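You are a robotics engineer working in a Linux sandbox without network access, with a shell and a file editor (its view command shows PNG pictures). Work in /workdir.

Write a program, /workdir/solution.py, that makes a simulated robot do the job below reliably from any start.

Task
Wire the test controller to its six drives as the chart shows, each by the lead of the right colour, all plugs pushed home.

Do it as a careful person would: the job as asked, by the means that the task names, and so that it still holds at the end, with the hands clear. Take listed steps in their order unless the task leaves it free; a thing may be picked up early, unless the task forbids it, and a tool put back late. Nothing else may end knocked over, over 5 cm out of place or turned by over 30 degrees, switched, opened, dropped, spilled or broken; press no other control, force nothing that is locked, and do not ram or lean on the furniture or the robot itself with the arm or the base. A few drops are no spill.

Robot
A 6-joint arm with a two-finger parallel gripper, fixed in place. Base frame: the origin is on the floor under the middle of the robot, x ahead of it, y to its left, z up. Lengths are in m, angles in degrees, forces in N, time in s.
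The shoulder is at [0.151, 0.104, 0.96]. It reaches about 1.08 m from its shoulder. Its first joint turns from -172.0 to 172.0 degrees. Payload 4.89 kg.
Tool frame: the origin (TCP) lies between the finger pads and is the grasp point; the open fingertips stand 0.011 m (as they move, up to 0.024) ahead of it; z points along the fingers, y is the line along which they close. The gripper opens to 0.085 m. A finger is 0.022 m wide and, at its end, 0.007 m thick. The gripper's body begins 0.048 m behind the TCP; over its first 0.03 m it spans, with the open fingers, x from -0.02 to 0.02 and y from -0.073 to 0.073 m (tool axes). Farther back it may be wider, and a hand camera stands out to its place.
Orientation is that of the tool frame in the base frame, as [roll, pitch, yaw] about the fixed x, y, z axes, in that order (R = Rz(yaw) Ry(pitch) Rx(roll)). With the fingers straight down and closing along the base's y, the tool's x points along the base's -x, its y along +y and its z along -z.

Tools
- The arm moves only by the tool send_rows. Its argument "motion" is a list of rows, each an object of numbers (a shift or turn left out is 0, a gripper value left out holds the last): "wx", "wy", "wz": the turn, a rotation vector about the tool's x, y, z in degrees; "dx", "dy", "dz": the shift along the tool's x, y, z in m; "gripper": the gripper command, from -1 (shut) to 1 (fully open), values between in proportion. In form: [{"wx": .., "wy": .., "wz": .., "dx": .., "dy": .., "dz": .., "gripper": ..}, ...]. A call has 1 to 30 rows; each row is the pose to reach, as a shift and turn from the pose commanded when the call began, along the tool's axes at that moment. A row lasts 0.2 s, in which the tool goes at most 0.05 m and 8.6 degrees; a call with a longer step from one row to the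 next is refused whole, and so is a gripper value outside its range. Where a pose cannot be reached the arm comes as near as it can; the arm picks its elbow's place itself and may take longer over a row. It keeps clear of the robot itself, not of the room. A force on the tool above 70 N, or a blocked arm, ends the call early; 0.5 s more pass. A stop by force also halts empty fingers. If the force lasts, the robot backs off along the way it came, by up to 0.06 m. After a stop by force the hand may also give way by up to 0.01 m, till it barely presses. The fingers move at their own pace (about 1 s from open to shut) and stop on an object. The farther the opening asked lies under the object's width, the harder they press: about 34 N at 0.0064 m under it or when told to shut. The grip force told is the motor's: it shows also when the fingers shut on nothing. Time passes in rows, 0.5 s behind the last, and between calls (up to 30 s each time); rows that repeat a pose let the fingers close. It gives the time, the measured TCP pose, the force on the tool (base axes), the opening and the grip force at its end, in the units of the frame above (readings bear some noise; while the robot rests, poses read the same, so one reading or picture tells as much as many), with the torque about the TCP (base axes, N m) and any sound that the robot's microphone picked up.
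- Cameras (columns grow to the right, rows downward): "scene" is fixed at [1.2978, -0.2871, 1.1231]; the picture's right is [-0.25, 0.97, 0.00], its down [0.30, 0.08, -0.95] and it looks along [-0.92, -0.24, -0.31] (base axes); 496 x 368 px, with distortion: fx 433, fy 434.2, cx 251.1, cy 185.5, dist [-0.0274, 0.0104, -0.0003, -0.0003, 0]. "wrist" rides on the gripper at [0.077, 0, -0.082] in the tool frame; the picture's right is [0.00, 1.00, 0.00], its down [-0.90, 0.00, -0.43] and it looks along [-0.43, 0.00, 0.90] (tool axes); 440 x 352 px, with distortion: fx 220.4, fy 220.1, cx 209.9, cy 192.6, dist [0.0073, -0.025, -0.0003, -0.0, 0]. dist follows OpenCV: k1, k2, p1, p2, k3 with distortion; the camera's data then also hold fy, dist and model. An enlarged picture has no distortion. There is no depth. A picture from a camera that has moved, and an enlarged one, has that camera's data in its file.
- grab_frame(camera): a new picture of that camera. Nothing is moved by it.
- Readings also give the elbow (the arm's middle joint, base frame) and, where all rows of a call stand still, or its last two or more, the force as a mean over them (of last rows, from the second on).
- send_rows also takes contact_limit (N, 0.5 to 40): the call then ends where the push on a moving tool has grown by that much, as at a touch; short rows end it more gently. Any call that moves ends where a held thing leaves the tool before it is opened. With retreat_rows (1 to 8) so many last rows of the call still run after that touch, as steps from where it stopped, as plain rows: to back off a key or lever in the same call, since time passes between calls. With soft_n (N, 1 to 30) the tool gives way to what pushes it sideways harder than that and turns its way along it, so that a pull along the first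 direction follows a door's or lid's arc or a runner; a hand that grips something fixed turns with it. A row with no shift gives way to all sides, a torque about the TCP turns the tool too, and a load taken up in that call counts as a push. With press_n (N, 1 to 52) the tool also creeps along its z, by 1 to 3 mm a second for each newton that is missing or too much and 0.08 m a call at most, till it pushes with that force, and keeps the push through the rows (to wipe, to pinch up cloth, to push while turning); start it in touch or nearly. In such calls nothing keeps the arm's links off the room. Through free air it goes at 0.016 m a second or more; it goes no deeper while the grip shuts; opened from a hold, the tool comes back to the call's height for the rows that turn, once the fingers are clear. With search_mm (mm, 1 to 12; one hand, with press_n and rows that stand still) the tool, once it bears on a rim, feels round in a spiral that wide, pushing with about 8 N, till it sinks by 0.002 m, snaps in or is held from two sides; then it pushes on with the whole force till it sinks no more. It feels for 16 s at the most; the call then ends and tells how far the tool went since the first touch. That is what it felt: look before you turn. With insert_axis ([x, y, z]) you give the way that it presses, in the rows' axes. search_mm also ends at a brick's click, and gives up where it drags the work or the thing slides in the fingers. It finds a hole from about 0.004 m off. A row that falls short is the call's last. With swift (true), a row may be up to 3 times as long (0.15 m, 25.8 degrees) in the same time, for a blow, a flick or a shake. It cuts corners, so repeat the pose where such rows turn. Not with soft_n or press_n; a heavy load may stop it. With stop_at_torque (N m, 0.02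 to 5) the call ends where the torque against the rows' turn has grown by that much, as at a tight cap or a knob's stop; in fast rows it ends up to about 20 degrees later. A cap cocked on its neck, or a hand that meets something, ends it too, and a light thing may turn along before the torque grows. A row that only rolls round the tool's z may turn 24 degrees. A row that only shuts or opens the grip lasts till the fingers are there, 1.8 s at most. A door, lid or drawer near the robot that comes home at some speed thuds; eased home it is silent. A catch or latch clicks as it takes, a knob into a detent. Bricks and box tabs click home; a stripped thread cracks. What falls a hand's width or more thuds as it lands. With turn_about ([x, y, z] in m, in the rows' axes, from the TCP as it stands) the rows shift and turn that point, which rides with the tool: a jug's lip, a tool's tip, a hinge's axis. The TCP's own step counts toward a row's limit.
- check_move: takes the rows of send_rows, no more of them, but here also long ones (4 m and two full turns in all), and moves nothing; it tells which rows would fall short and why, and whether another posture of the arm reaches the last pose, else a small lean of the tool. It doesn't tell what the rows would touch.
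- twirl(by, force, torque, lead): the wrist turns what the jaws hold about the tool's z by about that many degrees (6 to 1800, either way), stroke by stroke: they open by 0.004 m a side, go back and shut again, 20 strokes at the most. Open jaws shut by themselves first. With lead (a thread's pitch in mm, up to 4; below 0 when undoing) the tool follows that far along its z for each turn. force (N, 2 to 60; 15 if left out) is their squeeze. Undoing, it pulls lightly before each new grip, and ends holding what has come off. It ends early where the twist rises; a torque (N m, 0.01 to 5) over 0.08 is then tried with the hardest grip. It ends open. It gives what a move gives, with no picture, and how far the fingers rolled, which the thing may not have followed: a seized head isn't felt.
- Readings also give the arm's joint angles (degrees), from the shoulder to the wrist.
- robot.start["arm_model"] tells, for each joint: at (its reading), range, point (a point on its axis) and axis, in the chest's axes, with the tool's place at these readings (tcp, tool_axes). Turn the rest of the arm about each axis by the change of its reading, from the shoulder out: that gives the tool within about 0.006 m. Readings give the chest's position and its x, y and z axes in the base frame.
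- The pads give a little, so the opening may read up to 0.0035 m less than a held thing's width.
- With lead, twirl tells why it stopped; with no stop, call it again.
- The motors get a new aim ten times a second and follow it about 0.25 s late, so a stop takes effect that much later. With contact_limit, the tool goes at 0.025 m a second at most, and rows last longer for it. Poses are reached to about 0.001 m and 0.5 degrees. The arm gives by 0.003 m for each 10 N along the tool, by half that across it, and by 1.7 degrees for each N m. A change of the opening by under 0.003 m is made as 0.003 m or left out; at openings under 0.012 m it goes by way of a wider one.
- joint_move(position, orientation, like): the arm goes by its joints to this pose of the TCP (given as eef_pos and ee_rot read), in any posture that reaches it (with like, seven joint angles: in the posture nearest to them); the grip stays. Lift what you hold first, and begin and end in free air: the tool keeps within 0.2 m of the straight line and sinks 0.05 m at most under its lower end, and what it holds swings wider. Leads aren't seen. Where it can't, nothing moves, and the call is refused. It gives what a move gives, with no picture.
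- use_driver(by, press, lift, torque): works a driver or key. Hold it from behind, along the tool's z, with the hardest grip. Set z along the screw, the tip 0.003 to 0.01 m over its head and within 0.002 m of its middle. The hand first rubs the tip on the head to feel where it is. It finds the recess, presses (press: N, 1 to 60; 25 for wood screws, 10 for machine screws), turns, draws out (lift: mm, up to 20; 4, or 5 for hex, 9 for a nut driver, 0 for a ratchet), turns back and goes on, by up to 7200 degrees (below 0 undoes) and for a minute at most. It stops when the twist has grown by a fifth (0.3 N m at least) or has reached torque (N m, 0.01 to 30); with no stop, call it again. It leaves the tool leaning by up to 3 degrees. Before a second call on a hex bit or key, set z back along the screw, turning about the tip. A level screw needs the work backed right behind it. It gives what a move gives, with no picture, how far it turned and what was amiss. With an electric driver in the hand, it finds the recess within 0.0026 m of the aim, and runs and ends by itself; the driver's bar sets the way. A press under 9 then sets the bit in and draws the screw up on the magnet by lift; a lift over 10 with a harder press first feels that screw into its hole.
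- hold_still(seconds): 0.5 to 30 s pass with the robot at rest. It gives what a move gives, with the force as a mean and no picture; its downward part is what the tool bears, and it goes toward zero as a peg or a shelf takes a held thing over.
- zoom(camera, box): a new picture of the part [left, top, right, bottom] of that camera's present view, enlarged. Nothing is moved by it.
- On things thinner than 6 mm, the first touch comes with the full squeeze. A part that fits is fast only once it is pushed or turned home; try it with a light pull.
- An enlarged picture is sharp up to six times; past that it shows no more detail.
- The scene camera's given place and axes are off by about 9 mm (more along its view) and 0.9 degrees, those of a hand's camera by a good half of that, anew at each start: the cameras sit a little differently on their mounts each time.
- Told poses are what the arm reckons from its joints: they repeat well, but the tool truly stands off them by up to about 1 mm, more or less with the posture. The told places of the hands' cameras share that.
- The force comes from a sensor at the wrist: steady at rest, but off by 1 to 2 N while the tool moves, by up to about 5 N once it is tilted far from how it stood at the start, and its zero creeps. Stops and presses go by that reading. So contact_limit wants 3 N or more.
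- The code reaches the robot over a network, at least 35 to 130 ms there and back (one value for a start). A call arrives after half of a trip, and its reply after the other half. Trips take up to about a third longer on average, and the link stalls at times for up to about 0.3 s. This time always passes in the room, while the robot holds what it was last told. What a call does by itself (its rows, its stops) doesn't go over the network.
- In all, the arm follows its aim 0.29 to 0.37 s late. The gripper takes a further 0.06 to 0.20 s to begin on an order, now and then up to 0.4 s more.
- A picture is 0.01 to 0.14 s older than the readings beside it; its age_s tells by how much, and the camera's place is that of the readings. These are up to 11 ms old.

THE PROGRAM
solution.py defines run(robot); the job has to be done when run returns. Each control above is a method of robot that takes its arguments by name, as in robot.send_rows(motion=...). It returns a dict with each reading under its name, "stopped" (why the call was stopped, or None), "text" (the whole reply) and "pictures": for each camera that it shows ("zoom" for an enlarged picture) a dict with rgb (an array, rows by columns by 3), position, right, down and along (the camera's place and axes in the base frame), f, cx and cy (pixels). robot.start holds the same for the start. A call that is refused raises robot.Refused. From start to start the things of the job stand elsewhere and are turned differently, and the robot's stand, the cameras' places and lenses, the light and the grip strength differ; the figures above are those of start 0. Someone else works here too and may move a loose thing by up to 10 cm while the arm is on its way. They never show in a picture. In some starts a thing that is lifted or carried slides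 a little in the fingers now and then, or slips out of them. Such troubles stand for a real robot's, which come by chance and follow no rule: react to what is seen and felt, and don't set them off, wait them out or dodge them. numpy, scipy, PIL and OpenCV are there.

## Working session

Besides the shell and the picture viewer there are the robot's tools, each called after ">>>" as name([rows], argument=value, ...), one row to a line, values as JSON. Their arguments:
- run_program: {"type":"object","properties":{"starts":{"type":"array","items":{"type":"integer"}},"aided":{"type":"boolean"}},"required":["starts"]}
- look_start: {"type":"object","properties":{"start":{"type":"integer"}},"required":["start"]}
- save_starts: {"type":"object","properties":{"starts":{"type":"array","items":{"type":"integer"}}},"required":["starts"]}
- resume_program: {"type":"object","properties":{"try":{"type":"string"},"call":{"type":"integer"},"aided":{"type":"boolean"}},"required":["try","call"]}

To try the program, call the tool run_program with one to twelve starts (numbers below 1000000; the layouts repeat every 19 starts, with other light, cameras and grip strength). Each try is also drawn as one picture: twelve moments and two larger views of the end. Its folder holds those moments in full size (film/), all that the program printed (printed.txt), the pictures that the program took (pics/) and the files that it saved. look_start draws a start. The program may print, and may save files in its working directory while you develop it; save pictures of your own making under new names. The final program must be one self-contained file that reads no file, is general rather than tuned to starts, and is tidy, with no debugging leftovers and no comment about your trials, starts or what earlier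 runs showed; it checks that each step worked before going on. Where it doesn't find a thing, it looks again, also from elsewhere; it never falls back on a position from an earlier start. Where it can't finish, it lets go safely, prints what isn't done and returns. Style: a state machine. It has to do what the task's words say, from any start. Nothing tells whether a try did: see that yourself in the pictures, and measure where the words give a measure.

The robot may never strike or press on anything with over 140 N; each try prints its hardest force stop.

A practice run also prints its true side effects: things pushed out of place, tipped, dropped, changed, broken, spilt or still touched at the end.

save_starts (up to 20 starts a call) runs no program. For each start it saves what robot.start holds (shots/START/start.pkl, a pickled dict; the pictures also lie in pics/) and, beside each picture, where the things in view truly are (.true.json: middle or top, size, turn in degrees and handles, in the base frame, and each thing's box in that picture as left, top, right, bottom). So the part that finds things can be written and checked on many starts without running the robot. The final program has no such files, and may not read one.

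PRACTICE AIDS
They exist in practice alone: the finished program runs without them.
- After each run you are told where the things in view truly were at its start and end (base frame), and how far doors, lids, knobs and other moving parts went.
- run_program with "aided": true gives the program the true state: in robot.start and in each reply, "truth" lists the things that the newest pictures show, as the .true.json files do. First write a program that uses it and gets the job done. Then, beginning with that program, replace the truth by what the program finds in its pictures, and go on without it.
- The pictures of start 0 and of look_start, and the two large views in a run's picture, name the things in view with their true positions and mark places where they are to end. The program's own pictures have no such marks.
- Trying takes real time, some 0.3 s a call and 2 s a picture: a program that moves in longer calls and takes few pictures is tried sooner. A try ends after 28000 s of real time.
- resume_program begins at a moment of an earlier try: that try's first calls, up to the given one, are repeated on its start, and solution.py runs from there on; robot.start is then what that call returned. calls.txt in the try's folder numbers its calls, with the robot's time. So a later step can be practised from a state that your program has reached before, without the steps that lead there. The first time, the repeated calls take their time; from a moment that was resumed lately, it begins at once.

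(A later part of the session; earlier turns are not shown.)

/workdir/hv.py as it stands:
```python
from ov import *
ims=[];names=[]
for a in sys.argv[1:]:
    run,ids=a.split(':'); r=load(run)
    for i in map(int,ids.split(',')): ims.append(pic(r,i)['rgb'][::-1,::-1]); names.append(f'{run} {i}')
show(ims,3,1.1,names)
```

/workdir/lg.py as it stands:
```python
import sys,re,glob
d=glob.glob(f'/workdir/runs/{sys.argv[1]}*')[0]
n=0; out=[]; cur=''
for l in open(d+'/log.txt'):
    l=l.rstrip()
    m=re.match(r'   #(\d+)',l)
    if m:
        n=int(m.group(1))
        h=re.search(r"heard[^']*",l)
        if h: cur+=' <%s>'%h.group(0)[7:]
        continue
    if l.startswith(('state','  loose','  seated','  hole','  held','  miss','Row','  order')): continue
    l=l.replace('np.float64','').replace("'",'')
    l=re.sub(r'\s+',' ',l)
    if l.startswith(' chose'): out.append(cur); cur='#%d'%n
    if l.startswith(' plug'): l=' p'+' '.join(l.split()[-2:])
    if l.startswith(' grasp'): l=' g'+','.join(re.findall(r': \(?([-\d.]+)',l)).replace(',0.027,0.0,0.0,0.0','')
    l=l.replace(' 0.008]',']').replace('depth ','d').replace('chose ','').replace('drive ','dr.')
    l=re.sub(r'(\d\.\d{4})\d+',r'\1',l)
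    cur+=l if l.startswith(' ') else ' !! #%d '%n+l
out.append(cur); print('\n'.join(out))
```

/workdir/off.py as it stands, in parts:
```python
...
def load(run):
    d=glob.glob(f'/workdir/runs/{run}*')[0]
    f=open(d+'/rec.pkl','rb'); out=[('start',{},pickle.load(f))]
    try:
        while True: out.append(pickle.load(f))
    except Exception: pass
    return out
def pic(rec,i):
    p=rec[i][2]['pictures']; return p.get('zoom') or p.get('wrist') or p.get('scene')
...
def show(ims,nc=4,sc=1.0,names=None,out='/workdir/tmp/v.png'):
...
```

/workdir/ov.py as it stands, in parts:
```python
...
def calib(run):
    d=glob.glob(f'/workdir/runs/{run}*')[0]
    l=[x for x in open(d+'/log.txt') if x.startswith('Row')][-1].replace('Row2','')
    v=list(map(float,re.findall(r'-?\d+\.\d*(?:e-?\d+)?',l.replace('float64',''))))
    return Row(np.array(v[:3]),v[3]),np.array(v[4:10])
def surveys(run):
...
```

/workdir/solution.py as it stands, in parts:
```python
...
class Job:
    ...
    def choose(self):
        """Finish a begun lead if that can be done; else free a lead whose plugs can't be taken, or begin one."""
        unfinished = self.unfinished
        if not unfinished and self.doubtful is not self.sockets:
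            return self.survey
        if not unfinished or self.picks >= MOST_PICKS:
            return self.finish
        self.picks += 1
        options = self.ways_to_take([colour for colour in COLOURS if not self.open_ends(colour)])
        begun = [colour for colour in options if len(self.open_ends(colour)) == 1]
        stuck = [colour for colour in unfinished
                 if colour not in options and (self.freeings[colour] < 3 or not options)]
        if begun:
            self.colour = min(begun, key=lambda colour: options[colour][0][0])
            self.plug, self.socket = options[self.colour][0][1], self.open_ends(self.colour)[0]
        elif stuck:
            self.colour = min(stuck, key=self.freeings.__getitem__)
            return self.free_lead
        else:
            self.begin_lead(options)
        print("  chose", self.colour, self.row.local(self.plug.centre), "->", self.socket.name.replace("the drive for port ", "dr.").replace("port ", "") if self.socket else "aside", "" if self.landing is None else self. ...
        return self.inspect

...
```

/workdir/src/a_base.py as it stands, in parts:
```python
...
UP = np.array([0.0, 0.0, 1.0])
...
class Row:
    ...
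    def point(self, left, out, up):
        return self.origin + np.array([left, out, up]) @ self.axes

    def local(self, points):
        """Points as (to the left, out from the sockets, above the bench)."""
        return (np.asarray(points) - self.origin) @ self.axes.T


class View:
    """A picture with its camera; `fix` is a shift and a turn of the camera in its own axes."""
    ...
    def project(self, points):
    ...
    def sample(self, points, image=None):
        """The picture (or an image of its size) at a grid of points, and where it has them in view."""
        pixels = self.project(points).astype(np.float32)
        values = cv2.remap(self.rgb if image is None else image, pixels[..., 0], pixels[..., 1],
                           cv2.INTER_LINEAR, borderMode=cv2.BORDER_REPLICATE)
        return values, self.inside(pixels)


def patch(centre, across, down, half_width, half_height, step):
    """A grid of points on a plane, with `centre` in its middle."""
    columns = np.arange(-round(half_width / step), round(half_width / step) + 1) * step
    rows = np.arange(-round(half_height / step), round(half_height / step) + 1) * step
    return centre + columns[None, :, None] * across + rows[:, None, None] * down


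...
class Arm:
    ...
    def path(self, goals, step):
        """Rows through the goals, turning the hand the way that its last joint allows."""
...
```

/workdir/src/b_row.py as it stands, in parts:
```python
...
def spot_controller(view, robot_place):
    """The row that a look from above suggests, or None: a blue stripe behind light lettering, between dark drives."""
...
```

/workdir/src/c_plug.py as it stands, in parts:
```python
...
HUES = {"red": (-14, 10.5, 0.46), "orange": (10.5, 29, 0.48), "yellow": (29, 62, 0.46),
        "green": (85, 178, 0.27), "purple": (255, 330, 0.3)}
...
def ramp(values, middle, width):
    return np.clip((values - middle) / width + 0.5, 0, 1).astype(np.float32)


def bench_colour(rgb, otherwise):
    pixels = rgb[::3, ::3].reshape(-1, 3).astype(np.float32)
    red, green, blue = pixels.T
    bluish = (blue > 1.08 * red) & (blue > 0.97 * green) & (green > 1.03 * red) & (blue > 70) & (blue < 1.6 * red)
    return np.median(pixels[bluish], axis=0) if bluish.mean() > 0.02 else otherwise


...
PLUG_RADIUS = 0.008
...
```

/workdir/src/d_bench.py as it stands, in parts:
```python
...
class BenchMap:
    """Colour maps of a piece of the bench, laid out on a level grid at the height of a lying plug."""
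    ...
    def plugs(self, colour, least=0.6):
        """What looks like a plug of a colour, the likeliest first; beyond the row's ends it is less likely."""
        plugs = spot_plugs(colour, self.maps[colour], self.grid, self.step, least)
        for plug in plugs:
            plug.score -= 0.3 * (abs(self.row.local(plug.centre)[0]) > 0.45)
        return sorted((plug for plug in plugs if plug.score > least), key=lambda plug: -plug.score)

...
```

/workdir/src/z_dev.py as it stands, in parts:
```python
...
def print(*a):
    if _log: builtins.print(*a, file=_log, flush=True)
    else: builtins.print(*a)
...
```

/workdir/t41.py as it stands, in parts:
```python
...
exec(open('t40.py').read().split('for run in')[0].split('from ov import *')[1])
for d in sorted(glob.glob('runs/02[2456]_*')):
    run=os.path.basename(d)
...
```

View /workdir/tmp/v.png

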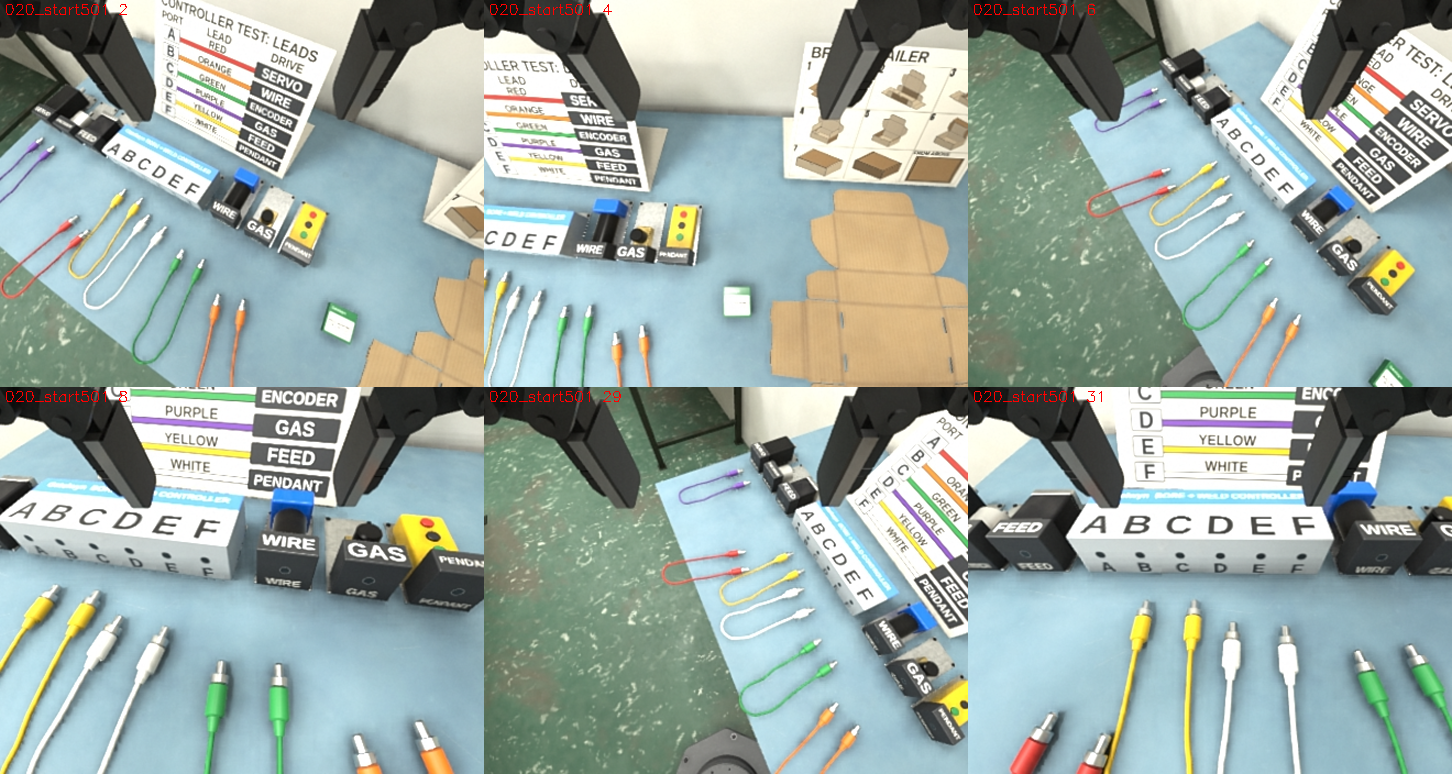

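```bash
cd /workdir && cat > t42.py <<'EOF'
from ov import *
r=load('020_start501')
for i in (2,4,6,25,27,29): print(i,spot_controller(View(pic(r,i)),np.array([0.0,0.0,0.96])))
EOF
python3 t42.py
cat > t43.py <<'EOF'
"""old and new plug scores in recorded surveys"""
from ov import *
import off
old_pattern=off.plug_pattern
def new_pattern(colour,heading,step):
    reach = round(0.04 / step)
    rows, columns = np.mgrid[-reach:reach + 1, -reach:reach + 1] * step
    along = columns * np.cos(heading) + rows * np.sin(heading)
    aside = np.abs(rows * np.cos(heading) - columns * np.sin(heading))
    def part(rear, front, inner, outer):
        mask = ramp(along, rear, step) * ramp(-along, -front, step) * ramp(-aside, -outer, step)
        mask = mask * ramp(aside, inner, step) if inner else mask
        return mask / mask.sum()
    p=old_pattern(colour,heading,step)
    return p if colour=='white' else p-0.3*part(0.017,0.032,0.003,0.010)
out=[]
for d in sorted(glob.glob('runs/02[2456]_*'))[int(sys.argv[1])::2]:
    run=os.path.basename(d)
    try: r=load(run); row,fix=calib(run); S=surveys(run)
    except Exception: continue
    if not S: continue
    v=View(pic(r,S[0][0]),fix); bench=bench_colour(v.rgb,None)
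    grid = patch(row.point(0, 0.2, PLUG_RADIUS), row.left, row.inward, 0.52, 0.2, 0.001)
    for s in S[:-1]:
        m=BenchMap([View(pic(r,i),fix) for i in s[:2]],grid,0.001,row,[],bench)
        for c in HUES:
            off.plug_pattern=old_pattern; a=m.plugs(c,0.45)
            off.plug_pattern=new_pattern; b=m.plugs(c,0.3)
            for p in a:
                if row.local(p.centre)[1]<0.04: continue
                q=min(b,key=lambda q:np.linalg.norm(q.centre-p.centre),default=None)
                ns=q.score if q is not None and np.linalg.norm(q.centre-p.centre)<0.015 else 0
                g=patch(p.centre,p.axis,np.cross(UP,p.axis),0.05,0.035,0.0006)
                vv=max(m.views,key=lambda v:-np.linalg.norm(v.project(p.centre)-v.centre))
                if p.score<0.85 or ns<0.8: out.append((run,s[0],c,p.score,ns,vv.sample(g)[0]))
pickle.dump(out,open(f'tmp/t43_{sys.argv[1]}.pkl','wb')); print(len(out))
EOF
(timeout 560 python3 t43.py 0 & timeout 560 python3 t43.py 1; wait)
```

```text
2 Row(origin=array([0.5246, 0.5207, 0.74  ]), heading=np.float64(-0.7407047458513034))
4 None
6 Row(origin=array([0.529 , 0.5252, 0.74  ]), heading=np.float64(-1.4219249606582025))
25 Row(origin=array([0.5287, 0.5223, 0.74  ]), heading=np.float64(1.349485076870586))
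27 Row(origin=array([0.5278, 0.5206, 0.74  ]), heading=np.float64(-0.5486313158479685))
29 Row(origin=array([0.5302, 0.522 , 0.74  ]), heading=np.float64(1.2017179380194563))
```

```bash
cd /workdir && (nohup python3 t43.py 0 > tmp/t43_0.log 2>&1 &) ; (nohup python3 t43.py 1 > tmp/t43_1.log 2>&1 &) ; cat > mkstart.sh <<'EOF'
cd /workdir; cat src/[a-s]_*.py | python3 -c "
import sys
s=sys.stdin.read()
a='        unfinished = self.unfinished\n        if not unfinished and self.doubtful'
assert a in s
s=s.replace(a,'        print(\"startup\", self.starts, self.troubles, len(self.loose), \"\".join(k.colour[0] for k in self.sockets[::2]), [int(round(1000*self.row.local(k.place)[0])) for k in self.sockets[1::2]], np.round(self.row.origin,4), round(self.row.heading,2), self.arm.reply[\"t\"])\n        return None\n'+a)
print(s)" | cat - src/z_dev.py > solution.py; python3 -m py_compile solution.py && wc -l solution.py
EOF
bash mkstart.sh
```

```text
2060 solution.py
```

>>> run_program(starts=[1032,2001,2002,2003,2004,2005,2006,2007,2008,2009,2010,2011])

```text
start 1032: the program ran to its end; ended at 30 s after 19 calls; force stops 0; side effects: none; picture: runs/027_start1032/film.png
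truly, at the start (base frame, m): red lead middle [0.469, -0.317, 0.743]; red plug middle [0.525, -0.417, 0.748], turned -164.0 degrees; red plug middle [0.475, -0.431, 0.748], turned -164.0 degrees; green lead middle [0.142, -0.349, 0.743]; green plug middle [0.178, -0.457, 0.748], turned -175.0 degrees; green plug middle [0.126, -0.462, 0.748], turned -175.0 degrees; yellow lead middle [0.351, -0.391, 0.743]; yellow plug middle [0.385, -0.5, 0.748], turned -176.0 degrees; yellow plug middle [0.333, -0.503, 0.748], turned -176.0 degrees; orange lead middle [0.01, -0.309, 0.743]; orange plug middle [0.057, -0.412, 0.748], turned -169.0 degrees; orange plug middle [0.006, -0.422, 0.748], turned -169.0 degrees; purple lead middle [0.662, -0.395, 0.743]; purple plug middle [0.652, -0.508, 0.748], turned 161.0 degrees; purple plug middle [0.603, -0.491, 0.748], turned 161.0 degrees; white lead middle [0.224, -0.399, 0.743]
truly, at the end (base frame, m): red lead middle [0.469, -0.317, 0.743]; red plug middle [0.525, -0.417, 0.748], turned -164.0 degrees; red plug middle [0.475, -0.431, 0.748], turned -164.0 degrees; green lead middle [0.142, -0.349, 0.743]; green plug middle [0.178, -0.457, 0.748], turned -175.0 degrees; green plug middle [0.126, -0.462, 0.748], turned -175.0 degrees; yellow lead middle [0.351, -0.391, 0.743]; yellow plug middle [0.385, -0.5, 0.748], turned -176.0 degrees; yellow plug middle [0.333, -0.503, 0.748], turned -176.0 degrees; orange lead middle [0.01, -0.309, 0.743]; orange plug middle [0.057, -0.412, 0.748], turned -169.0 degrees; orange plug middle [0.006, -0.422, 0.748], turned -169.0 degrees; purple lead middle [0.662, -0.395, 0.743]; purple plug middle [0.652, -0.508, 0.748], turned 161.0 degrees; purple plug middle [0.603, -0.491, 0.748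], turned 161.0 degrees; white lead middle [0.224, -0.399, 0.743]
real 35 s; startup 1 0 12 rogpyw [371, -199, 285, -285, 200, -370] [ 0.3284 -0.5703  0.7412] -89.98 29.2

start 2001: the program ran to its end; ended at 28 s after 19 calls; force stops 0; side effects: none; picture: runs/027_start2001/film.png
truly, at the start (base frame, m): red lead middle [0.469, -0.317, 0.743]; red plug middle [0.525, -0.417, 0.748], turned -164.0 degrees; red plug middle [0.475, -0.431, 0.748], turned -164.0 degrees; green lead middle [0.142, -0.349, 0.743]; green plug middle [0.178, -0.457, 0.748], turned -175.0 degrees; green plug middle [0.126, -0.462, 0.748], turned -175.0 degrees; yellow lead middle [0.351, -0.391, 0.743]; yellow plug middle [0.385, -0.5, 0.748], turned -176.0 degrees; yellow plug middle [0.333, -0.503, 0.748], turned -176.0 degrees; orange lead middle [0.01, -0.309, 0.743]; orange plug middle [0.057, -0.412, 0.748], turned -169.0 degrees; orange plug middle [0.006, -0.422, 0.748], turned -169.0 degrees; purple lead middle [0.662, -0.395, 0.743]; purple plug middle [0.652, -0.508, 0.748], turned 161.0 degrees; purple plug middle [0.603, -0.491, 0.748], turned 161.0 degrees; white lead middle [0.224, -0.399, 0.743]
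truly, at the end (base frame, m): red lead middle [0.469, -0.317, 0.743]; red plug middle [0.525, -0.417, 0.748], turned -164.0 degrees; red plug middle [0.475, -0.431, 0.748], turned -164.0 degrees; green lead middle [0.142, -0.349, 0.743]; green plug middle [0.178, -0.457, 0.748], turned -175.0 degrees; green plug middle [0.126, -0.462, 0.748], turned -175.0 degrees; yellow lead middle [0.351, -0.391, 0.743]; yellow plug middle [0.385, -0.5, 0.748], turned -176.0 degrees; yellow plug middle [0.333, -0.503, 0.748], turned -176.0 degrees; orange lead middle [0.01, -0.309, 0.743]; orange plug middle [0.057, -0.412, 0.748], turned -169.0 degrees; orange plug middle [0.006, -0.422, 0.748], turned -169.0 degrees; purple lead middle [0.662, -0.395, 0.743]; purple plug middle [0.652, -0.508, 0.748], turned 161.0 degrees; purple plug middle [0.603, -0.491, 0.748], turned 161.0 degrees; white lead middle [0.224, -0.399, 0.743]
real 36 s; startup 1 0 12 rogpyw [370, -200, 285, -285, 200, -370] [ 0.33   -0.569   0.7401] -90.01 27.7

start 2002: the program ran to its end; ended at 31 s after 21 calls; force stops 0; side effects: none; picture: runs/027_start2002/film.png
truly, at the start (base frame, m): red lead middle [0.229, 0.652, 0.742]; red plug middle [0.343, 0.647, 0.748], turned -105.0 degrees; red plug middle [0.33, 0.599, 0.748], turned -103.0 degrees; green lead middle [0.292, 0.336, 0.743]; green plug middle [0.399, 0.374, 0.748], turned -83.0 degrees; green plug middle [0.405, 0.323, 0.748], turned -83.0 degrees; yellow lead middle [0.34, 0.557, 0.743]; yellow plug middle [0.45, 0.586, 0.748], turned -89.0 degrees; yellow plug middle [0.451, 0.534, 0.748], turned -89.0 degrees; orange lead middle [0.267, 0.193, 0.743]; orange plug middle [0.364, 0.253, 0.748], turned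 -71.0 degrees; orange plug middle [0.38, 0.204, 0.748], turned -71.0 degrees; purple lead middle [0.343, 0.879, 0.743]; purple plug middle [0.455, 0.899, 0.748], turned -93.0 degrees; purple plug middle [0.452, 0.847, 0.748], turned -93.0 degrees; white lead middle [0.314, 0.476, 0.743]
truly, at the end (base frame, m): red lead middle [0.229, 0.652, 0.742]; red plug middle [0.343, 0.647, 0.748], turned -105.0 degrees; red plug middle [0.33, 0.599, 0.748], turned -103.0 degrees; green lead middle [0.292, 0.336, 0.743]; green plug middle [0.399, 0.374, 0.748], turned -83.0 degrees; green plug middle [0.405, 0.323, 0.748], turned -83.0 degrees; yellow lead middle [0.34, 0.557, 0.743]; yellow plug middle [0.45, 0.586, 0.748], turned -89.0 degrees; yellow plug middle [0.451, 0.534, 0.748], turned -89.0 degrees; orange lead middle [0.267, 0.193, 0.743]; orange plug middle [0.364, 0.253, 0.748], turned -71.0 degrees; orange plug middle [0.38, 0.204, 0.748], turned -71.0 degrees; purple lead middle [0.343, 0.879, 0.743]; purple plug middle [0.455, 0.899, 0.748], turned -93.0 degrees; purple plug middle [0.452, 0.847, 0.748], turned -93.0 degrees; white lead middle [0.314, 0.476, 0.743]
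real 38 s; startup 1 0 12 rogpyw [370, -199, 285, -284, 200, -369] [0.5186 0.5298 0.7404] -0.01 31.1

start 2003: the program ran to its end; ended at 29 s after 19 calls; force stops 0; side effects: none; picture: runs/027_start2003/film.png
truly, at the start (base frame, m): red lead middle [0.738, -0.402, 0.743]; red plug middle [0.717, -0.514, 0.748], turned 156.0 degrees; red plug middle [0.669, -0.493, 0.748], turned 156.0 degrees; green lead middle [0.343, -0.326, 0.743]; green plug middle [0.405, -0.423, 0.748], turned -158.0 degrees; green plug middle [0.357, -0.436, 0.748], turned -160.0 degrees; yellow lead middle [0.601, -0.355, 0.743]; yellow plug middle [0.619, -0.467, 0.748], turned 176.0 degrees; yellow plug middle [0.567, -0.463, 0.748], turned 176.0 degrees; orange lead middle [0.263, -0.364, 0.743]; orange plug middle [0.259, -0.478, 0.748], turned 167.0 degrees; orange plug middle [0.21, -0.463, 0.748], turned 163.0 degrees; purple lead middle [0.854, -0.396, 0.743]; purple plug middle [0.915, -0.491, 0.748], turned -161.0 degrees; purple plug middle [0.866, -0.509, 0.748], turned -161.0 degrees; white lead middle [0.471, -0.382, 0.743]
truly, at the end (base frame, m): red lead middle [0.738, -0.402, 0.743]; red plug middle [0.717, -0.514, 0.748], turned 156.0 degrees; red plug middle [0.669, -0.493, 0.748], turned 156.0 degrees; green lead middle [0.343, -0.326, 0.743]; green plug middle [0.405, -0.423, 0.748], turned -158.0 degrees; green plug middle [0.357, -0.436, 0.748], turned -160.0 degrees; yellow lead middle [0.601, -0.355, 0.743]; yellow plug middle [0.619, -0.467, 0.748], turned 176.0 degrees; yellow plug middle [0.567, -0.463, 0.748], turned 176.0 degrees; orange lead middle [0.263, -0.364, 0.743]; orange plug middle [0.259, -0.478, 0.748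], turned 167.0 degrees; orange plug middle [0.21, -0.463, 0.748], turned 163.0 degrees; purple lead middle [0.854, -0.396, 0.743]; purple plug middle [0.915, -0.491, 0.748], turned -161.0 degrees; purple plug middle [0.866, -0.509, 0.748], turned -161.0 degrees; white lead middle [0.471, -0.382, 0.743]
real 37 s; startup 1 0 12 rogpyw [371, -200, 285, -285, 200, -370] [ 0.5317 -0.5685  0.7411] -89.93 29.0

start 2004: the program ran to its end; ended at 28 s after 19 calls; force stops 0; side effects: none; picture: runs/027_start2004/film.png
truly, at the start (base frame, m): red lead middle [0.64, -0.343, 0.745]; red plug middle [0.655, -0.456, 0.748], turned 175.0 degrees; red plug middle [0.602, -0.45, 0.748], turned 174.0 degrees; green lead middle [0.247, -0.351, 0.743]; green plug middle [0.261, -0.462, 0.748], turned 176.0 degrees; green plug middle [0.21, -0.459, 0.748], turned 170.0 degrees; yellow lead middle [0.573, -0.391, 0.743]; yellow plug middle [0.536, -0.494, 0.748], turned 144.0 degrees; yellow plug middle [0.489, -0.472, 0.748], turned 146.0 degrees; orange lead middle [0.161, -0.41, 0.743]; orange plug middle [0.126, -0.517, 0.748], turned 148.0 degrees; orange plug middle [0.081, -0.49, 0.748], turned 148.0 degrees; purple lead middle [0.744, -0.295, 0.743]; purple plug middle [0.747, -0.409, 0.748], turned 169.0 degrees; purple plug middle [0.697, -0.398, 0.748], turned 169.0 degrees; white lead middle [0.39, -0.413, 0.743]
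truly, at the end (base frame, m): red lead middle [0.64, -0.343, 0.745]; red plug middle [0.655, -0.456, 0.748], turned 175.0 degrees; red plug middle [0.602, -0.45, 0.748], turned 174.0 degrees; green lead middle [0.247, -0.351, 0.743]; green plug middle [0.261, -0.462, 0.748], turned 176.0 degrees; green plug middle [0.21, -0.459, 0.748], turned 170.0 degrees; yellow lead middle [0.573, -0.391, 0.743]; yellow plug middle [0.536, -0.494, 0.748], turned 144.0 degrees; yellow plug middle [0.489, -0.472, 0.748], turned 146.0 degrees; orange lead middle [0.161, -0.41, 0.743]; orange plug middle [0.126, -0.517, 0.748], turned 148.0 degrees; orange plug middle [0.081, -0.49, 0.748], turned 148.0 degrees; purple lead middle [0.744, -0.295, 0.743]; purple plug middle [0.747, -0.409, 0.748], turned 169.0 degrees; purple plug middle [0.697, -0.398, 0.748], turned 169.0 degrees; white lead middle [0.39, -0.413, 0.743]
real 33 s; startup 1 0 12 rogpyw [370, -200, 285, -285, 200, -370] [ 0.4302 -0.5702  0.7406] -89.95 27.4

start 2005: the program ran to its end; ended at 28 s after 19 calls; force stops 0; side effects: none; picture: runs/027_start2005/film.png
truly, at the start (base frame, m): red lead middle [0.521, -0.433, 0.743]; red plug middle [0.56, -0.54, 0.748], turned -173.0 degrees; red plug middle [0.508, -0.546, 0.748], turned -173.0 degrees; green lead middle [0.144, -0.456, 0.743]; green plug middle [0.172, -0.566, 0.748], turned -179.0 degrees; green plug middle [0.12, -0.567, 0.748], turned -179.0 degrees; yellow lead middle [0.419, -0.468, 0.743]; yellow plug middle [0.406, -0.58, 0.748], turned 160.0 degrees; yellow plug middle [0.357, -0.563, 0.748], turned 160.0 degrees; orange lead middle [0.08, -0.404, 0.743]; orange plug middle [0.078, -0.517, 0.748], turned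 166.0 degrees; orange plug middle [0.028, -0.504, 0.748], turned 166.0 degrees; purple lead middle [0.647, -0.453, 0.743]; purple plug middle [0.653, -0.567, 0.748], turned 170.0 degrees; purple plug middle [0.602, -0.557, 0.748], turned 170.0 degrees; white lead middle [0.231, -0.501, 0.743]
truly, at the end (base frame, m): red lead middle [0.521, -0.433, 0.743]; red plug middle [0.56, -0.54, 0.748], turned -173.0 degrees; red plug middle [0.508, -0.546, 0.748], turned -173.0 degrees; green lead middle [0.144, -0.456, 0.743]; green plug middle [0.172, -0.566, 0.748], turned -179.0 degrees; green plug middle [0.12, -0.567, 0.748], turned -179.0 degrees; yellow lead middle [0.419, -0.468, 0.743]; yellow plug middle [0.406, -0.58, 0.748], turned 160.0 degrees; yellow plug middle [0.357, -0.563, 0.748], turned 160.0 degrees; orange lead middle [0.08, -0.404, 0.743]; orange plug middle [0.078, -0.517, 0.748], turned 166.0 degrees; orange plug middle [0.028, -0.504, 0.748], turned 166.0 degrees; purple lead middle [0.647, -0.453, 0.743]; purple plug middle [0.653, -0.567, 0.748], turned 170.0 degrees; purple plug middle [0.602, -0.557, 0.748], turned 170.0 degrees; white lead middle [0.231, -0.501, 0.743]
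real 32 s; startup 1 0 12 rogpyw [370, -199, 285, -285, 200, -370] [ 0.3302 -0.6684  0.7408] -90.06 28.0

start 2006: the program ran to its end; ended at 29 s after 19 calls; force stops 0; side effects: none; picture: runs/027_start2006/film.png
truly, at the start (base frame, m): red lead middle [0.496, -0.462, 0.743]; red plug middle [0.544, -0.566, 0.748], turned -164.0 degrees; red plug middle [0.503, -0.572, 0.748], turned -163.0 degrees; green lead middle [0.14, -0.398, 0.745]; green plug middle [0.137, -0.519, 0.748], turned 167.0 degrees; green plug middle [0.092, -0.491, 0.748], turned 172.0 degrees; yellow lead middle [0.415, -0.417, 0.743]; yellow plug middle [0.43, -0.529, 0.748], turned 174.0 degrees; yellow plug middle [0.379, -0.524, 0.748], turned 174.0 degrees; orange lead middle [0.071, -0.394, 0.744]; orange plug middle [0.041, -0.493, 0.748], turned 146.0 degrees; orange plug middle [-0.009, -0.485, 0.748], turned 149.0 degrees; purple lead middle [0.605, -0.44, 0.743]; purple plug middle [0.684, -0.518, 0.748], turned -146.0 degrees; purple plug middle [0.643, -0.548, 0.748], turned -151.0 degrees; white lead middle [0.248, -0.393, 0.743]
truly, at the end (base frame, m): red lead middle [0.496, -0.462, 0.743]; red plug middle [0.544, -0.566, 0.748], turned -164.0 degrees; red plug middle [0.503, -0.572, 0.748], turned -163.0 degrees; green lead middle [0.14, -0.398, 0.745]; green plug middle [0.137, -0.519, 0.748], turned 167.0 degrees; green plug middle [0.092, -0.491, 0.748], turned 172.0 degrees; yellow lead middle [0.415, -0.417, 0.743]; yellow plug middle [0.43, -0.529, 0.748], turned 174.0 degrees; yellow plug middle [0.379, -0.524, 0.748], turned 174.0 degrees; orange lead middle [0.071, -0.394, 0.744]; orange plug middle [0.041, -0.493,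 0.748], turned 146.0 degrees; orange plug middle [-0.009, -0.485, 0.748], turned 149.0 degrees; purple lead middle [0.605, -0.44, 0.743]; purple plug middle [0.684, -0.518, 0.748], turned -146.0 degrees; purple plug middle [0.643, -0.548, 0.748], turned -151.0 degrees; white lead middle [0.248, -0.393, 0.743]
real 34 s; startup 1 0 12 rogpyw [370, -200, 285, -285, 200, -370] [ 0.3306 -0.6182  0.7392] -89.94 28.5

start 2007: the program ran to its end; ended at 28 s after 19 calls; force stops 0; side effects: none; picture: runs/027_start2007/film.png
truly, at the start (base frame, m): red lead middle [0.555, -0.37, 0.743]; red plug middle [0.612, -0.468, 0.748], turned -163.0 degrees; red plug middle [0.562, -0.484, 0.748], turned -163.0 degrees; green lead middle [0.202, -0.357, 0.745]; green plug middle [0.278, -0.441, 0.748], turned -150.0 degrees; green plug middle [0.234, -0.466, 0.748], turned -152.0 degrees; yellow lead middle [0.476, -0.365, 0.743]; yellow plug middle [0.496, -0.477, 0.748], turned 177.0 degrees; yellow plug middle [0.444, -0.474, 0.748], turned 177.0 degrees; orange lead middle [0.146, -0.386, 0.745]; orange plug middle [0.112, -0.496, 0.748], turned 149.0 degrees; orange plug middle [0.069, -0.468, 0.748], turned 149.0 degrees; purple lead middle [0.751, -0.38, 0.743]; purple plug middle [0.799, -0.483, 0.748], turned -168.0 degrees; purple plug middle [0.748, -0.493, 0.748], turned -168.0 degrees; white lead middle [0.332, -0.348, 0.743]
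truly, at the end (base frame, m): red lead middle [0.555, -0.37, 0.743]; red plug middle [0.612, -0.468, 0.748], turned -163.0 degrees; red plug middle [0.562, -0.484, 0.748], turned -163.0 degrees; green lead middle [0.202, -0.357, 0.745]; green plug middle [0.278, -0.441, 0.748], turned -150.0 degrees; green plug middle [0.234, -0.466, 0.748], turned -152.0 degrees; yellow lead middle [0.476, -0.365, 0.743]; yellow plug middle [0.496, -0.477, 0.748], turned 177.0 degrees; yellow plug middle [0.444, -0.474, 0.748], turned 177.0 degrees; orange lead middle [0.146, -0.386, 0.745]; orange plug middle [0.112, -0.496, 0.748], turned 149.0 degrees; orange plug middle [0.069, -0.468, 0.748], turned 149.0 degrees; purple lead middle [0.751, -0.38, 0.743]; purple plug middle [0.799, -0.483, 0.748], turned -168.0 degrees; purple plug middle [0.748, -0.493, 0.748], turned -168.0 degrees; white lead middle [0.332, -0.348, 0.743]
real 36 s; startup 1 0 12 rogpyw [370, -200, 285, -285, 200, -370] [ 0.4291 -0.5708  0.7408] -90.09 27.7

start 2008: the program ran to its end; ended at 27 s after 19 calls; force stops 0; side effects: none; picture: runs/027_start2008/film.png
truly, at the start (base frame, m): red lead middle [0.683, -0.401, 0.746]; red plug middle [0.707, -0.51, 0.748], turned 179.0 degrees; red plug middle [0.655, -0.512, 0.748], turned -180.0 degrees; green lead middle [0.399, -0.333, 0.743]; green plug middle [0.431, -0.447, 0.748], turned -176.0 degrees; green plug middle [0.358, -0.439, 0.748], turned 173.0 degrees; yellow lead middle [0.498, -0.429, 0.743]; yellow plug middle [0.556, -0.527, 0.748], turned -163.0 degrees; yellow plug middle [0.506, -0.542, 0.748], turned -163.0 degrees; orange lead middle [0.115, -0.414, 0.743]; orange plug middle [0.166, -0.516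, 0.748], turned -167.0 degrees; orange plug middle [0.115, -0.528, 0.748], turned -167.0 degrees; purple lead middle [0.731, -0.318, 0.742]; purple plug middle [0.773, -0.424, 0.748], turned -171.0 degrees; purple plug middle [0.733, -0.427, 0.749], turned -161.0 degrees; white lead middle [0.374, -0.443, 0.743]
truly, at the end (base frame, m): red lead middle [0.683, -0.401, 0.746]; red plug middle [0.707, -0.51, 0.748], turned 179.0 degrees; red plug middle [0.655, -0.512, 0.748], turned -180.0 degrees; green lead middle [0.399, -0.333, 0.743]; green plug middle [0.431, -0.447, 0.748], turned -176.0 degrees; green plug middle [0.358, -0.439, 0.748], turned 173.0 degrees; yellow lead middle [0.498, -0.429, 0.743]; yellow plug middle [0.556, -0.527, 0.748], turned -163.0 degrees; yellow plug middle [0.506, -0.542, 0.748], turned -163.0 degrees; orange lead middle [0.115, -0.414, 0.743]; orange plug middle [0.166, -0.516, 0.748], turned -167.0 degrees; orange plug middle [0.115, -0.528, 0.748], turned -167.0 degrees; purple lead middle [0.731, -0.318, 0.742]; purple plug middle [0.773, -0.424, 0.748], turned -171.0 degrees; purple plug middle [0.733, -0.427, 0.749], turned -161.0 degrees; white lead middle [0.374, -0.443, 0.743]
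real 35 s; startup 1 0 12 rogpyw [370, -200, 285, -285, 200, -370] [ 0.4794 -0.6202  0.7399] -90.04 27.0

start 2009: the program ran to its end; ended at 27 s after 19 calls; force stops 0; side effects: none; picture: runs/027_start2009/film.png
truly, at the start (base frame, m): red lead middle [0.689, -0.392, 0.743]; red plug middle [0.715, -0.503, 0.748], turned 180.0 degrees; red plug middle [0.663, -0.502, 0.748], turned 180.0 degrees; green lead middle [0.215, -0.449, 0.746]; green plug middle [0.289, -0.533, 0.748], turned -150.0 degrees; green plug middle [0.244, -0.559, 0.748], turned -150.0 degrees; yellow lead middle [0.577, -0.409, 0.743]; yellow plug middle [0.547, -0.519, 0.748], turned 151.0 degrees; yellow plug middle [0.502, -0.494, 0.748], turned 151.0 degrees; orange lead middle [0.264, -0.342, 0.743]; orange plug middle [0.289, -0.452, 0.748], turned 179.0 degrees; orange plug middle [0.237, -0.451, 0.748], turned 179.0 degrees; purple lead middle [0.791, -0.363, 0.743]; purple plug middle [0.808, -0.475, 0.748], turned 175.0 degrees; purple plug middle [0.756, -0.471, 0.748], turned 175.0 degrees; white lead middle [0.387, -0.445, 0.743]
truly, at the end (base frame, m): red lead middle [0.689, -0.392, 0.743]; red plug middle [0.715, -0.503, 0.748], turned 180.0 degrees; red plug middle [0.663, -0.502, 0.748], turned 180.0 degrees; green lead middle [0.215, -0.449, 0.746]; green plug middle [0.289, -0.533, 0.748], turned -150.0 degrees; green plug middle [0.244, -0.559, 0.748], turned -150.0 degrees; yellow lead middle [0.577, -0.409, 0.743]; yellow plug middle [0.547, -0.519, 0.748], turned 151.0 degrees; yellow plug middle [0.502, -0.494, 0.748], turned 151.0 degrees; orange lead middle [0.264, -0.342, 0.743]; orange plug middle [0.289, -0.452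, 0.748], turned 179.0 degrees; orange plug middle [0.237, -0.451, 0.748], turned 179.0 degrees; purple lead middle [0.791, -0.363, 0.743]; purple plug middle [0.808, -0.475, 0.748], turned 175.0 degrees; purple plug middle [0.756, -0.471, 0.748], turned 175.0 degrees; white lead middle [0.387, -0.445, 0.743]
real 34 s; startup 1 0 12 rogpyw [370, -199, 285, -285, 200, -370] [ 0.4806 -0.6186  0.7401] -89.92 27.2

start 2010: the program ran to its end; ended at 30 s after 19 calls; force stops 0; side effects: none; picture: runs/027_start2010/film.png
truly, at the start (base frame, m): red lead middle [0.56, -0.317, 0.743]; red plug middle [0.59, -0.427, 0.748], turned -178.0 degrees; red plug middle [0.538, -0.428, 0.748], turned -178.0 degrees; green lead middle [0.288, -0.391, 0.743]; green plug middle [0.325, -0.499, 0.748], turned -174.0 degrees; green plug middle [0.274, -0.504, 0.748], turned -174.0 degrees; yellow lead middle [0.571, -0.43, 0.748]; yellow plug middle [0.631, -0.526, 0.748], turned 168.0 degrees; yellow plug middle [0.58, -0.516, 0.748], turned 168.0 degrees; orange lead middle [0.149, -0.398, 0.743]; orange plug middle [0.202, -0.498, 0.748], turned -165.0 degrees; orange plug middle [0.152, -0.511, 0.748], turned -165.0 degrees; purple lead middle [0.774, -0.351, 0.743]; purple plug middle [0.809, -0.458, 0.748], turned -175.0 degrees; purple plug middle [0.757, -0.463, 0.748], turned -175.0 degrees; white lead middle [0.4, -0.4, 0.743]
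truly, at the end (base frame, m): red lead middle [0.56, -0.317, 0.743]; red plug middle [0.59, -0.427, 0.748], turned -178.0 degrees; red plug middle [0.538, -0.428, 0.748], turned -178.0 degrees; green lead middle [0.288, -0.391, 0.743]; green plug middle [0.325, -0.499, 0.748], turned -174.0 degrees; green plug middle [0.274, -0.504, 0.748], turned -174.0 degrees; yellow lead middle [0.571, -0.43, 0.748]; yellow plug middle [0.631, -0.526, 0.748], turned 168.0 degrees; yellow plug middle [0.58, -0.516, 0.748], turned 168.0 degrees; orange lead middle [0.149, -0.398, 0.743]; orange plug middle [0.202, -0.498, 0.748], turned -165.0 degrees; orange plug middle [0.152, -0.511, 0.748], turned -165.0 degrees; purple lead middle [0.774, -0.351, 0.743]; purple plug middle [0.809, -0.458, 0.748], turned -175.0 degrees; purple plug middle [0.757, -0.463, 0.748], turned -175.0 degrees; white lead middle [0.4, -0.4, 0.743]
real 35 s; startup 1 0 12 rogpyw [370, -200, 285, -285, 200, -370] [ 0.4799 -0.5697  0.741 ] -89.99 29.3

start 2011: the program ran to its end; ended at 27 s after 19 calls; force stops 0; side effects: none; picture: runs/027_start2011/film.png
truly, at the start (base frame, m): red lead middle [0.567, -0.493, 0.743]; red plug middle [0.601, -0.601, 0.748], turned -175.0 degrees; red plug middle [0.549, -0.605, 0.748], turned -175.0 degrees; green lead middle [0.233, -0.502, 0.743]; green plug middle [0.227, -0.615, 0.748], turned 164.0 degrees; green plug middle [0.177, -0.601, 0.748], turned 164.0 degrees; yellow lead middle [0.429, -0.495, 0.745]; yellow plug middle [0.474, -0.597, 0.748], turned -169.0 degrees; yellow plug middle [0.424, -0.61, 0.748], turned -170.0 degrees; orange lead middle [0.021, -0.498, 0.743]; orange plug middle [0.07, -0.601,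 0.748], turned -168.0 degrees; orange plug middle [0.019, -0.611, 0.748], turned -168.0 degrees; purple lead middle [0.792, -0.509, 0.743]; purple plug middle [0.769, -0.62, 0.748], turned 154.0 degrees; purple plug middle [0.722, -0.598, 0.748], turned 155.0 degrees; white lead middle [0.385, -0.482, 0.745]
truly, at the end (base frame, m): red lead middle [0.567, -0.493, 0.743]; red plug middle [0.601, -0.601, 0.748], turned -175.0 degrees; red plug middle [0.549, -0.605, 0.748], turned -175.0 degrees; green lead middle [0.233, -0.502, 0.743]; green plug middle [0.227, -0.615, 0.748], turned 164.0 degrees; green plug middle [0.177, -0.601, 0.748], turned 164.0 degrees; yellow lead middle [0.429, -0.495, 0.745]; yellow plug middle [0.474, -0.597, 0.748], turned -169.0 degrees; yellow plug middle [0.424, -0.61, 0.748], turned -170.0 degrees; orange lead middle [0.021, -0.498, 0.743]; orange plug middle [0.07, -0.601, 0.748], turned -168.0 degrees; orange plug middle [0.019, -0.611, 0.748], turned -168.0 degrees; purple lead middle [0.792, -0.509, 0.743]; purple plug middle [0.769, -0.62, 0.748], turned 154.0 degrees; purple plug middle [0.722, -0.598, 0.748], turned 155.0 degrees; white lead middle [0.385, -0.482, 0.745]
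real 35 s; startup 1 0 12 rogpyw [370, -200, 285, -285, 200, -370] [ 0.3806 -0.6689  0.7406] -90.0 26.8
```

```bash
cd /workdir && sleep 420; cat tmp/t43_*.log; pgrep -f t43.py | wc -l
```

```text
2
```

```bash
cd /workdir && for i in $(seq 56); do pgrep -f t43.py >/dev/null || break; sleep 10; done; cat tmp/t43_*.log; ps aux | grep t43 | head -3
```

```text
5110
4827
agent    10161  0.0  0.0   3776  2340 ?        R    20:11   0:00 grep t43
```

```bash
cd /workdir && cat > t44.py <<'EOF'
from ov import *
o=pickle.load(open('tmp/t43_0.pkl','rb'))+pickle.load(open('tmp/t43_1.pkl','rb'))
print(len(o))
ch=[x for x in o if x[3]>0.6 and x[4]<=0.6]
print(len(ch), len([x for x in o if 0.6<x[4]<0.72]))
seen=set(); sel=[]
for x in ch:
    k=(x[0],x[2],round(x[3],1))
    if k in seen: continue
    seen.add(k); sel.append(x)
print(len(sel))
show([x[5] for x in sel[:72]],9,0.95,[f'{x[0][9:]} {x[3]:.2f}>{x[4]:.2f}' for x in sel[:72]])
EOF
python3 t44.py
```

```text
9937
271 945
77
```

View /workdir/tmp/v.png

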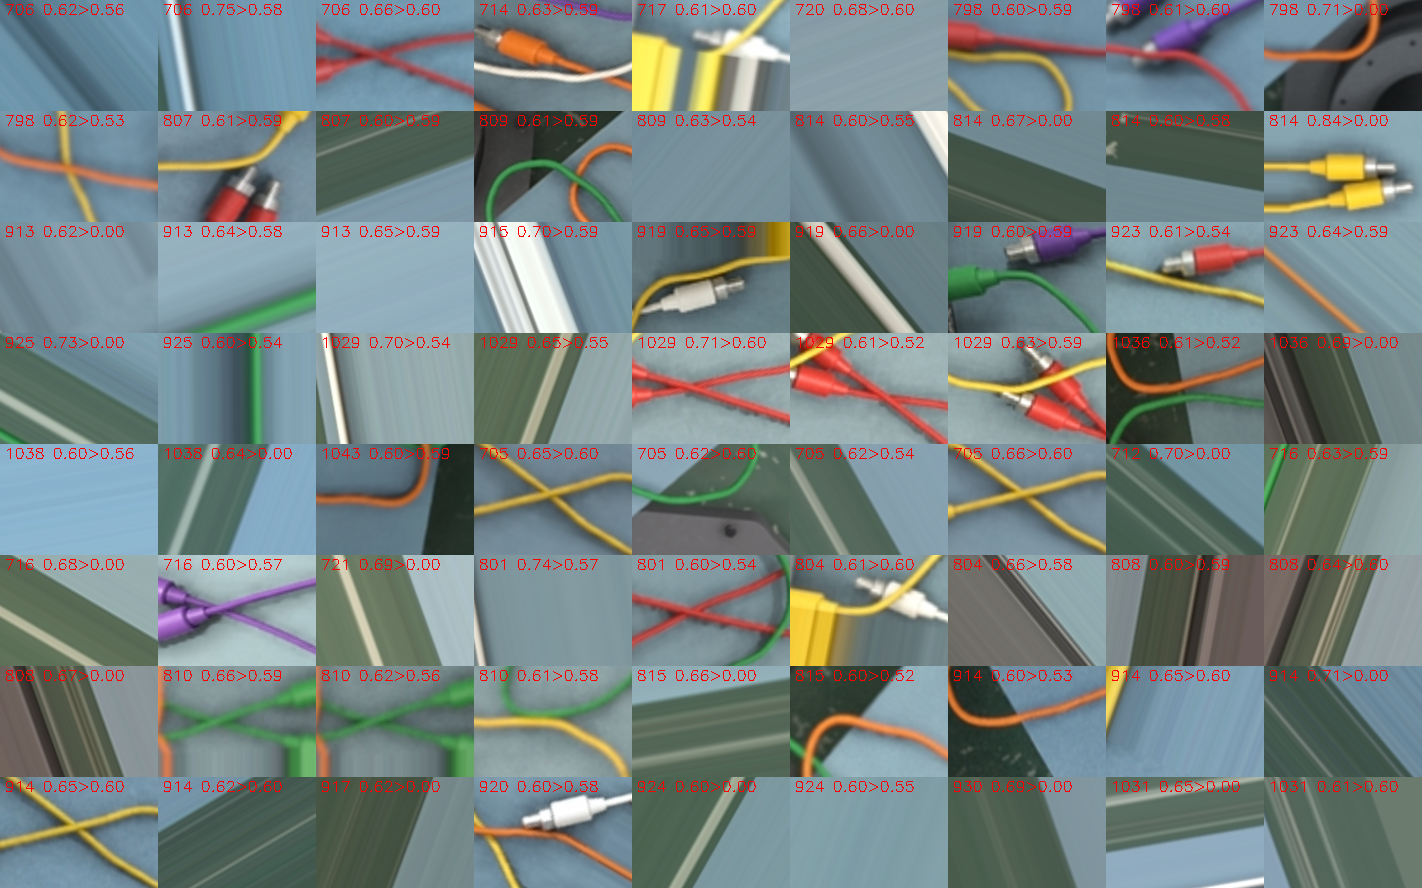

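```bash
cd /workdir && cat > t45.py <<'EOF'
import glob,re,os
rows=[]
for d in sorted(glob.glob('runs/02[0-6]_*')):
    if not os.path.exists(d+'/log.txt'): continue
    L=open(d+'/log.txt').read().split('state ')
    for k,b in enumerate(L):
        if not b.startswith('inspect'): continue
        m=re.search(r'  plug .*\] (\S+) (\S+)\n',b)
        if not m or k+2>=len(L): continue
        fit,mp=float(m[1]),float(m[2])
        n=L[k+1]; m2=re.search(r'  plug .*\] (\S+) (\S+)\n',n)
        tr=re.search(r'take_plug: (.*)',n)
        col=re.search(r'chose (\w+)',L[k-1])
        if fit<0.62: rows.append((fit,mp,m2 and m2[1],m2 and m2[2],col and col[1],tr[1] if tr else 'OK '+L[k+2].split()[0],os.path.basename(d),re.search(r'#(\d+) zoom',b)[1]))
for r in sorted(rows,key=lambda r:r[0]): print(*r)
EOF
python3 t45.py
```

```text
0.26 0.64 0.33 0.39 red the fingers don't hold the plug alone 026_start1029 216
0.3 0.65 0.37 0.43 red the fingers don't hold the plug alone 026_start1029 242
0.34 0.67 0.35 0.3 red the fingers don't hold the plug alone 026_start1029 228
0.41 0.98 0.35 0.25 green the plug has moved 024_start810 359
0.42 0.98 0.32 0.28 green the plug has moved 024_start810 368
0.42 0.68 0.34 0.3 orange the fingers don't hold the plug alone 026_start1029 203
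0.44 0.99 0.31 0.34 green OK set_aside 024_start810 437
0.44 0.99 0.41 0.35 green OK set_aside 024_start810 454
0.45 1.0 0.44 0.38 green OK set_aside 024_start810 343
0.45 0.99 0.41 0.33 green OK set_aside 024_start810 421
0.52 0.98 0.56 0.56 white OK carry 021_start618 60
0.53 0.99 0.76 0.76 white OK carry 024_start815 62
0.55 0.99 0.74 0.62 yellow OK carry 022_start718 60
0.57 1.0 0.57 0.47 white OK carry 021_start624 77
0.58 0.98 0.88 0.95 white OK carry 021_start612 78
0.58 0.99 0.57 0.43 white OK carry 022_start705 59
```

```bash
cd /workdir && python3 lg.py 024_start810 | cut -c1-220 | tail -14; python3 hv.py 024_start810:343,345,359,361,421,454
```

```text
#293 green [-0.133 0.281] -> drag drag [-0.0935 0.2307 0.008 ] 0.064 end [-0.1323 0.2816 0.008 ] to [-0.21 0.15] gap 0.0 !! #298 drag_cord: the fingers dont hold the cord alone curl 1.0
#303 green [-0.133 0.281] -> C [0.28 0.22] p0.86 1.0 g0.0 p0.81 0.85 d0.0102 <snap> d0.0146
#325 green [0.181 0.163] -> dr.C p0.65 0.97 g0.0 p0.6 0.67 unclear hold 0.61 True aside [0.14 0.2]
#341 green [0.144 0.189] -> dr.C p0.45 1.0 g0.0 p0.44 0.38 unclear hold 0.45 False aside [0.1 0.21]
#357 green [0.101 0.205] -> dr.C p0.41 0.98 g0.0 p0.35 0.25 !! #361 take_plug: the plug has moved
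#366 green [0.101 0.205] -> dr.C p0.42 0.98 g0.352,0.027,0.016,0.0,0.0 p0.32 0.28 !! #370 take_plug: the plug has moved
#375 green anew from port C to port C [0.28 0.22] 0.4166 p0.76 0.99 g0.0 p0.7 0.8 <pop> d0.0083 <snap> d0.0126
#398 green [0.165 0.167] -> dr.C p0.68 0.98 g0.0 p0.67 0.66 !! #410 line_up: the plug sits badly in the fingers aside [0.27 0.21]
#419 green [0.251 0.19] -> dr.C p0.45 0.99 g0.0 p0.41 0.33 unclear hold 0.43 False aside [0.21 0.21]
#435 green [0.216 0.196] -> dr.C p0.44 0.99 g0.0 p0.31 0.34 touch 0.0009 unclear hold 0.36 False aside [0.17 0.22]
#452 green [0.177 0.214] -> dr.C p0.44 0.99 g0.0 p0.41 0.35 unclear hold 0.46 False aside [0.06 0.21]
#468 green [0.076 0.216] -> dr.C p0.66 0.99 g0.0 p0.64 0.49 d0.0064 <snap> d0.0111
#506 orange standing out at port B [-0.2 0.2 0.8 0.7 -0.2 0. -0.1 -0. -0. 0.8 -0.1 0. ] p0.85 0.99 g0.0 p0.81 0.81
#538 yellow standing out at the dr.for port E [-0.2 0. 0.1 0.6 -0.3 -0.2 0. -0.2 -0. 0.8 -0.1 0. ] p0.75 1.0 g0.0 p0.67 0.72 !! #572 filled 12 home 12 picks 26 troubles 5 t 1120.4
```

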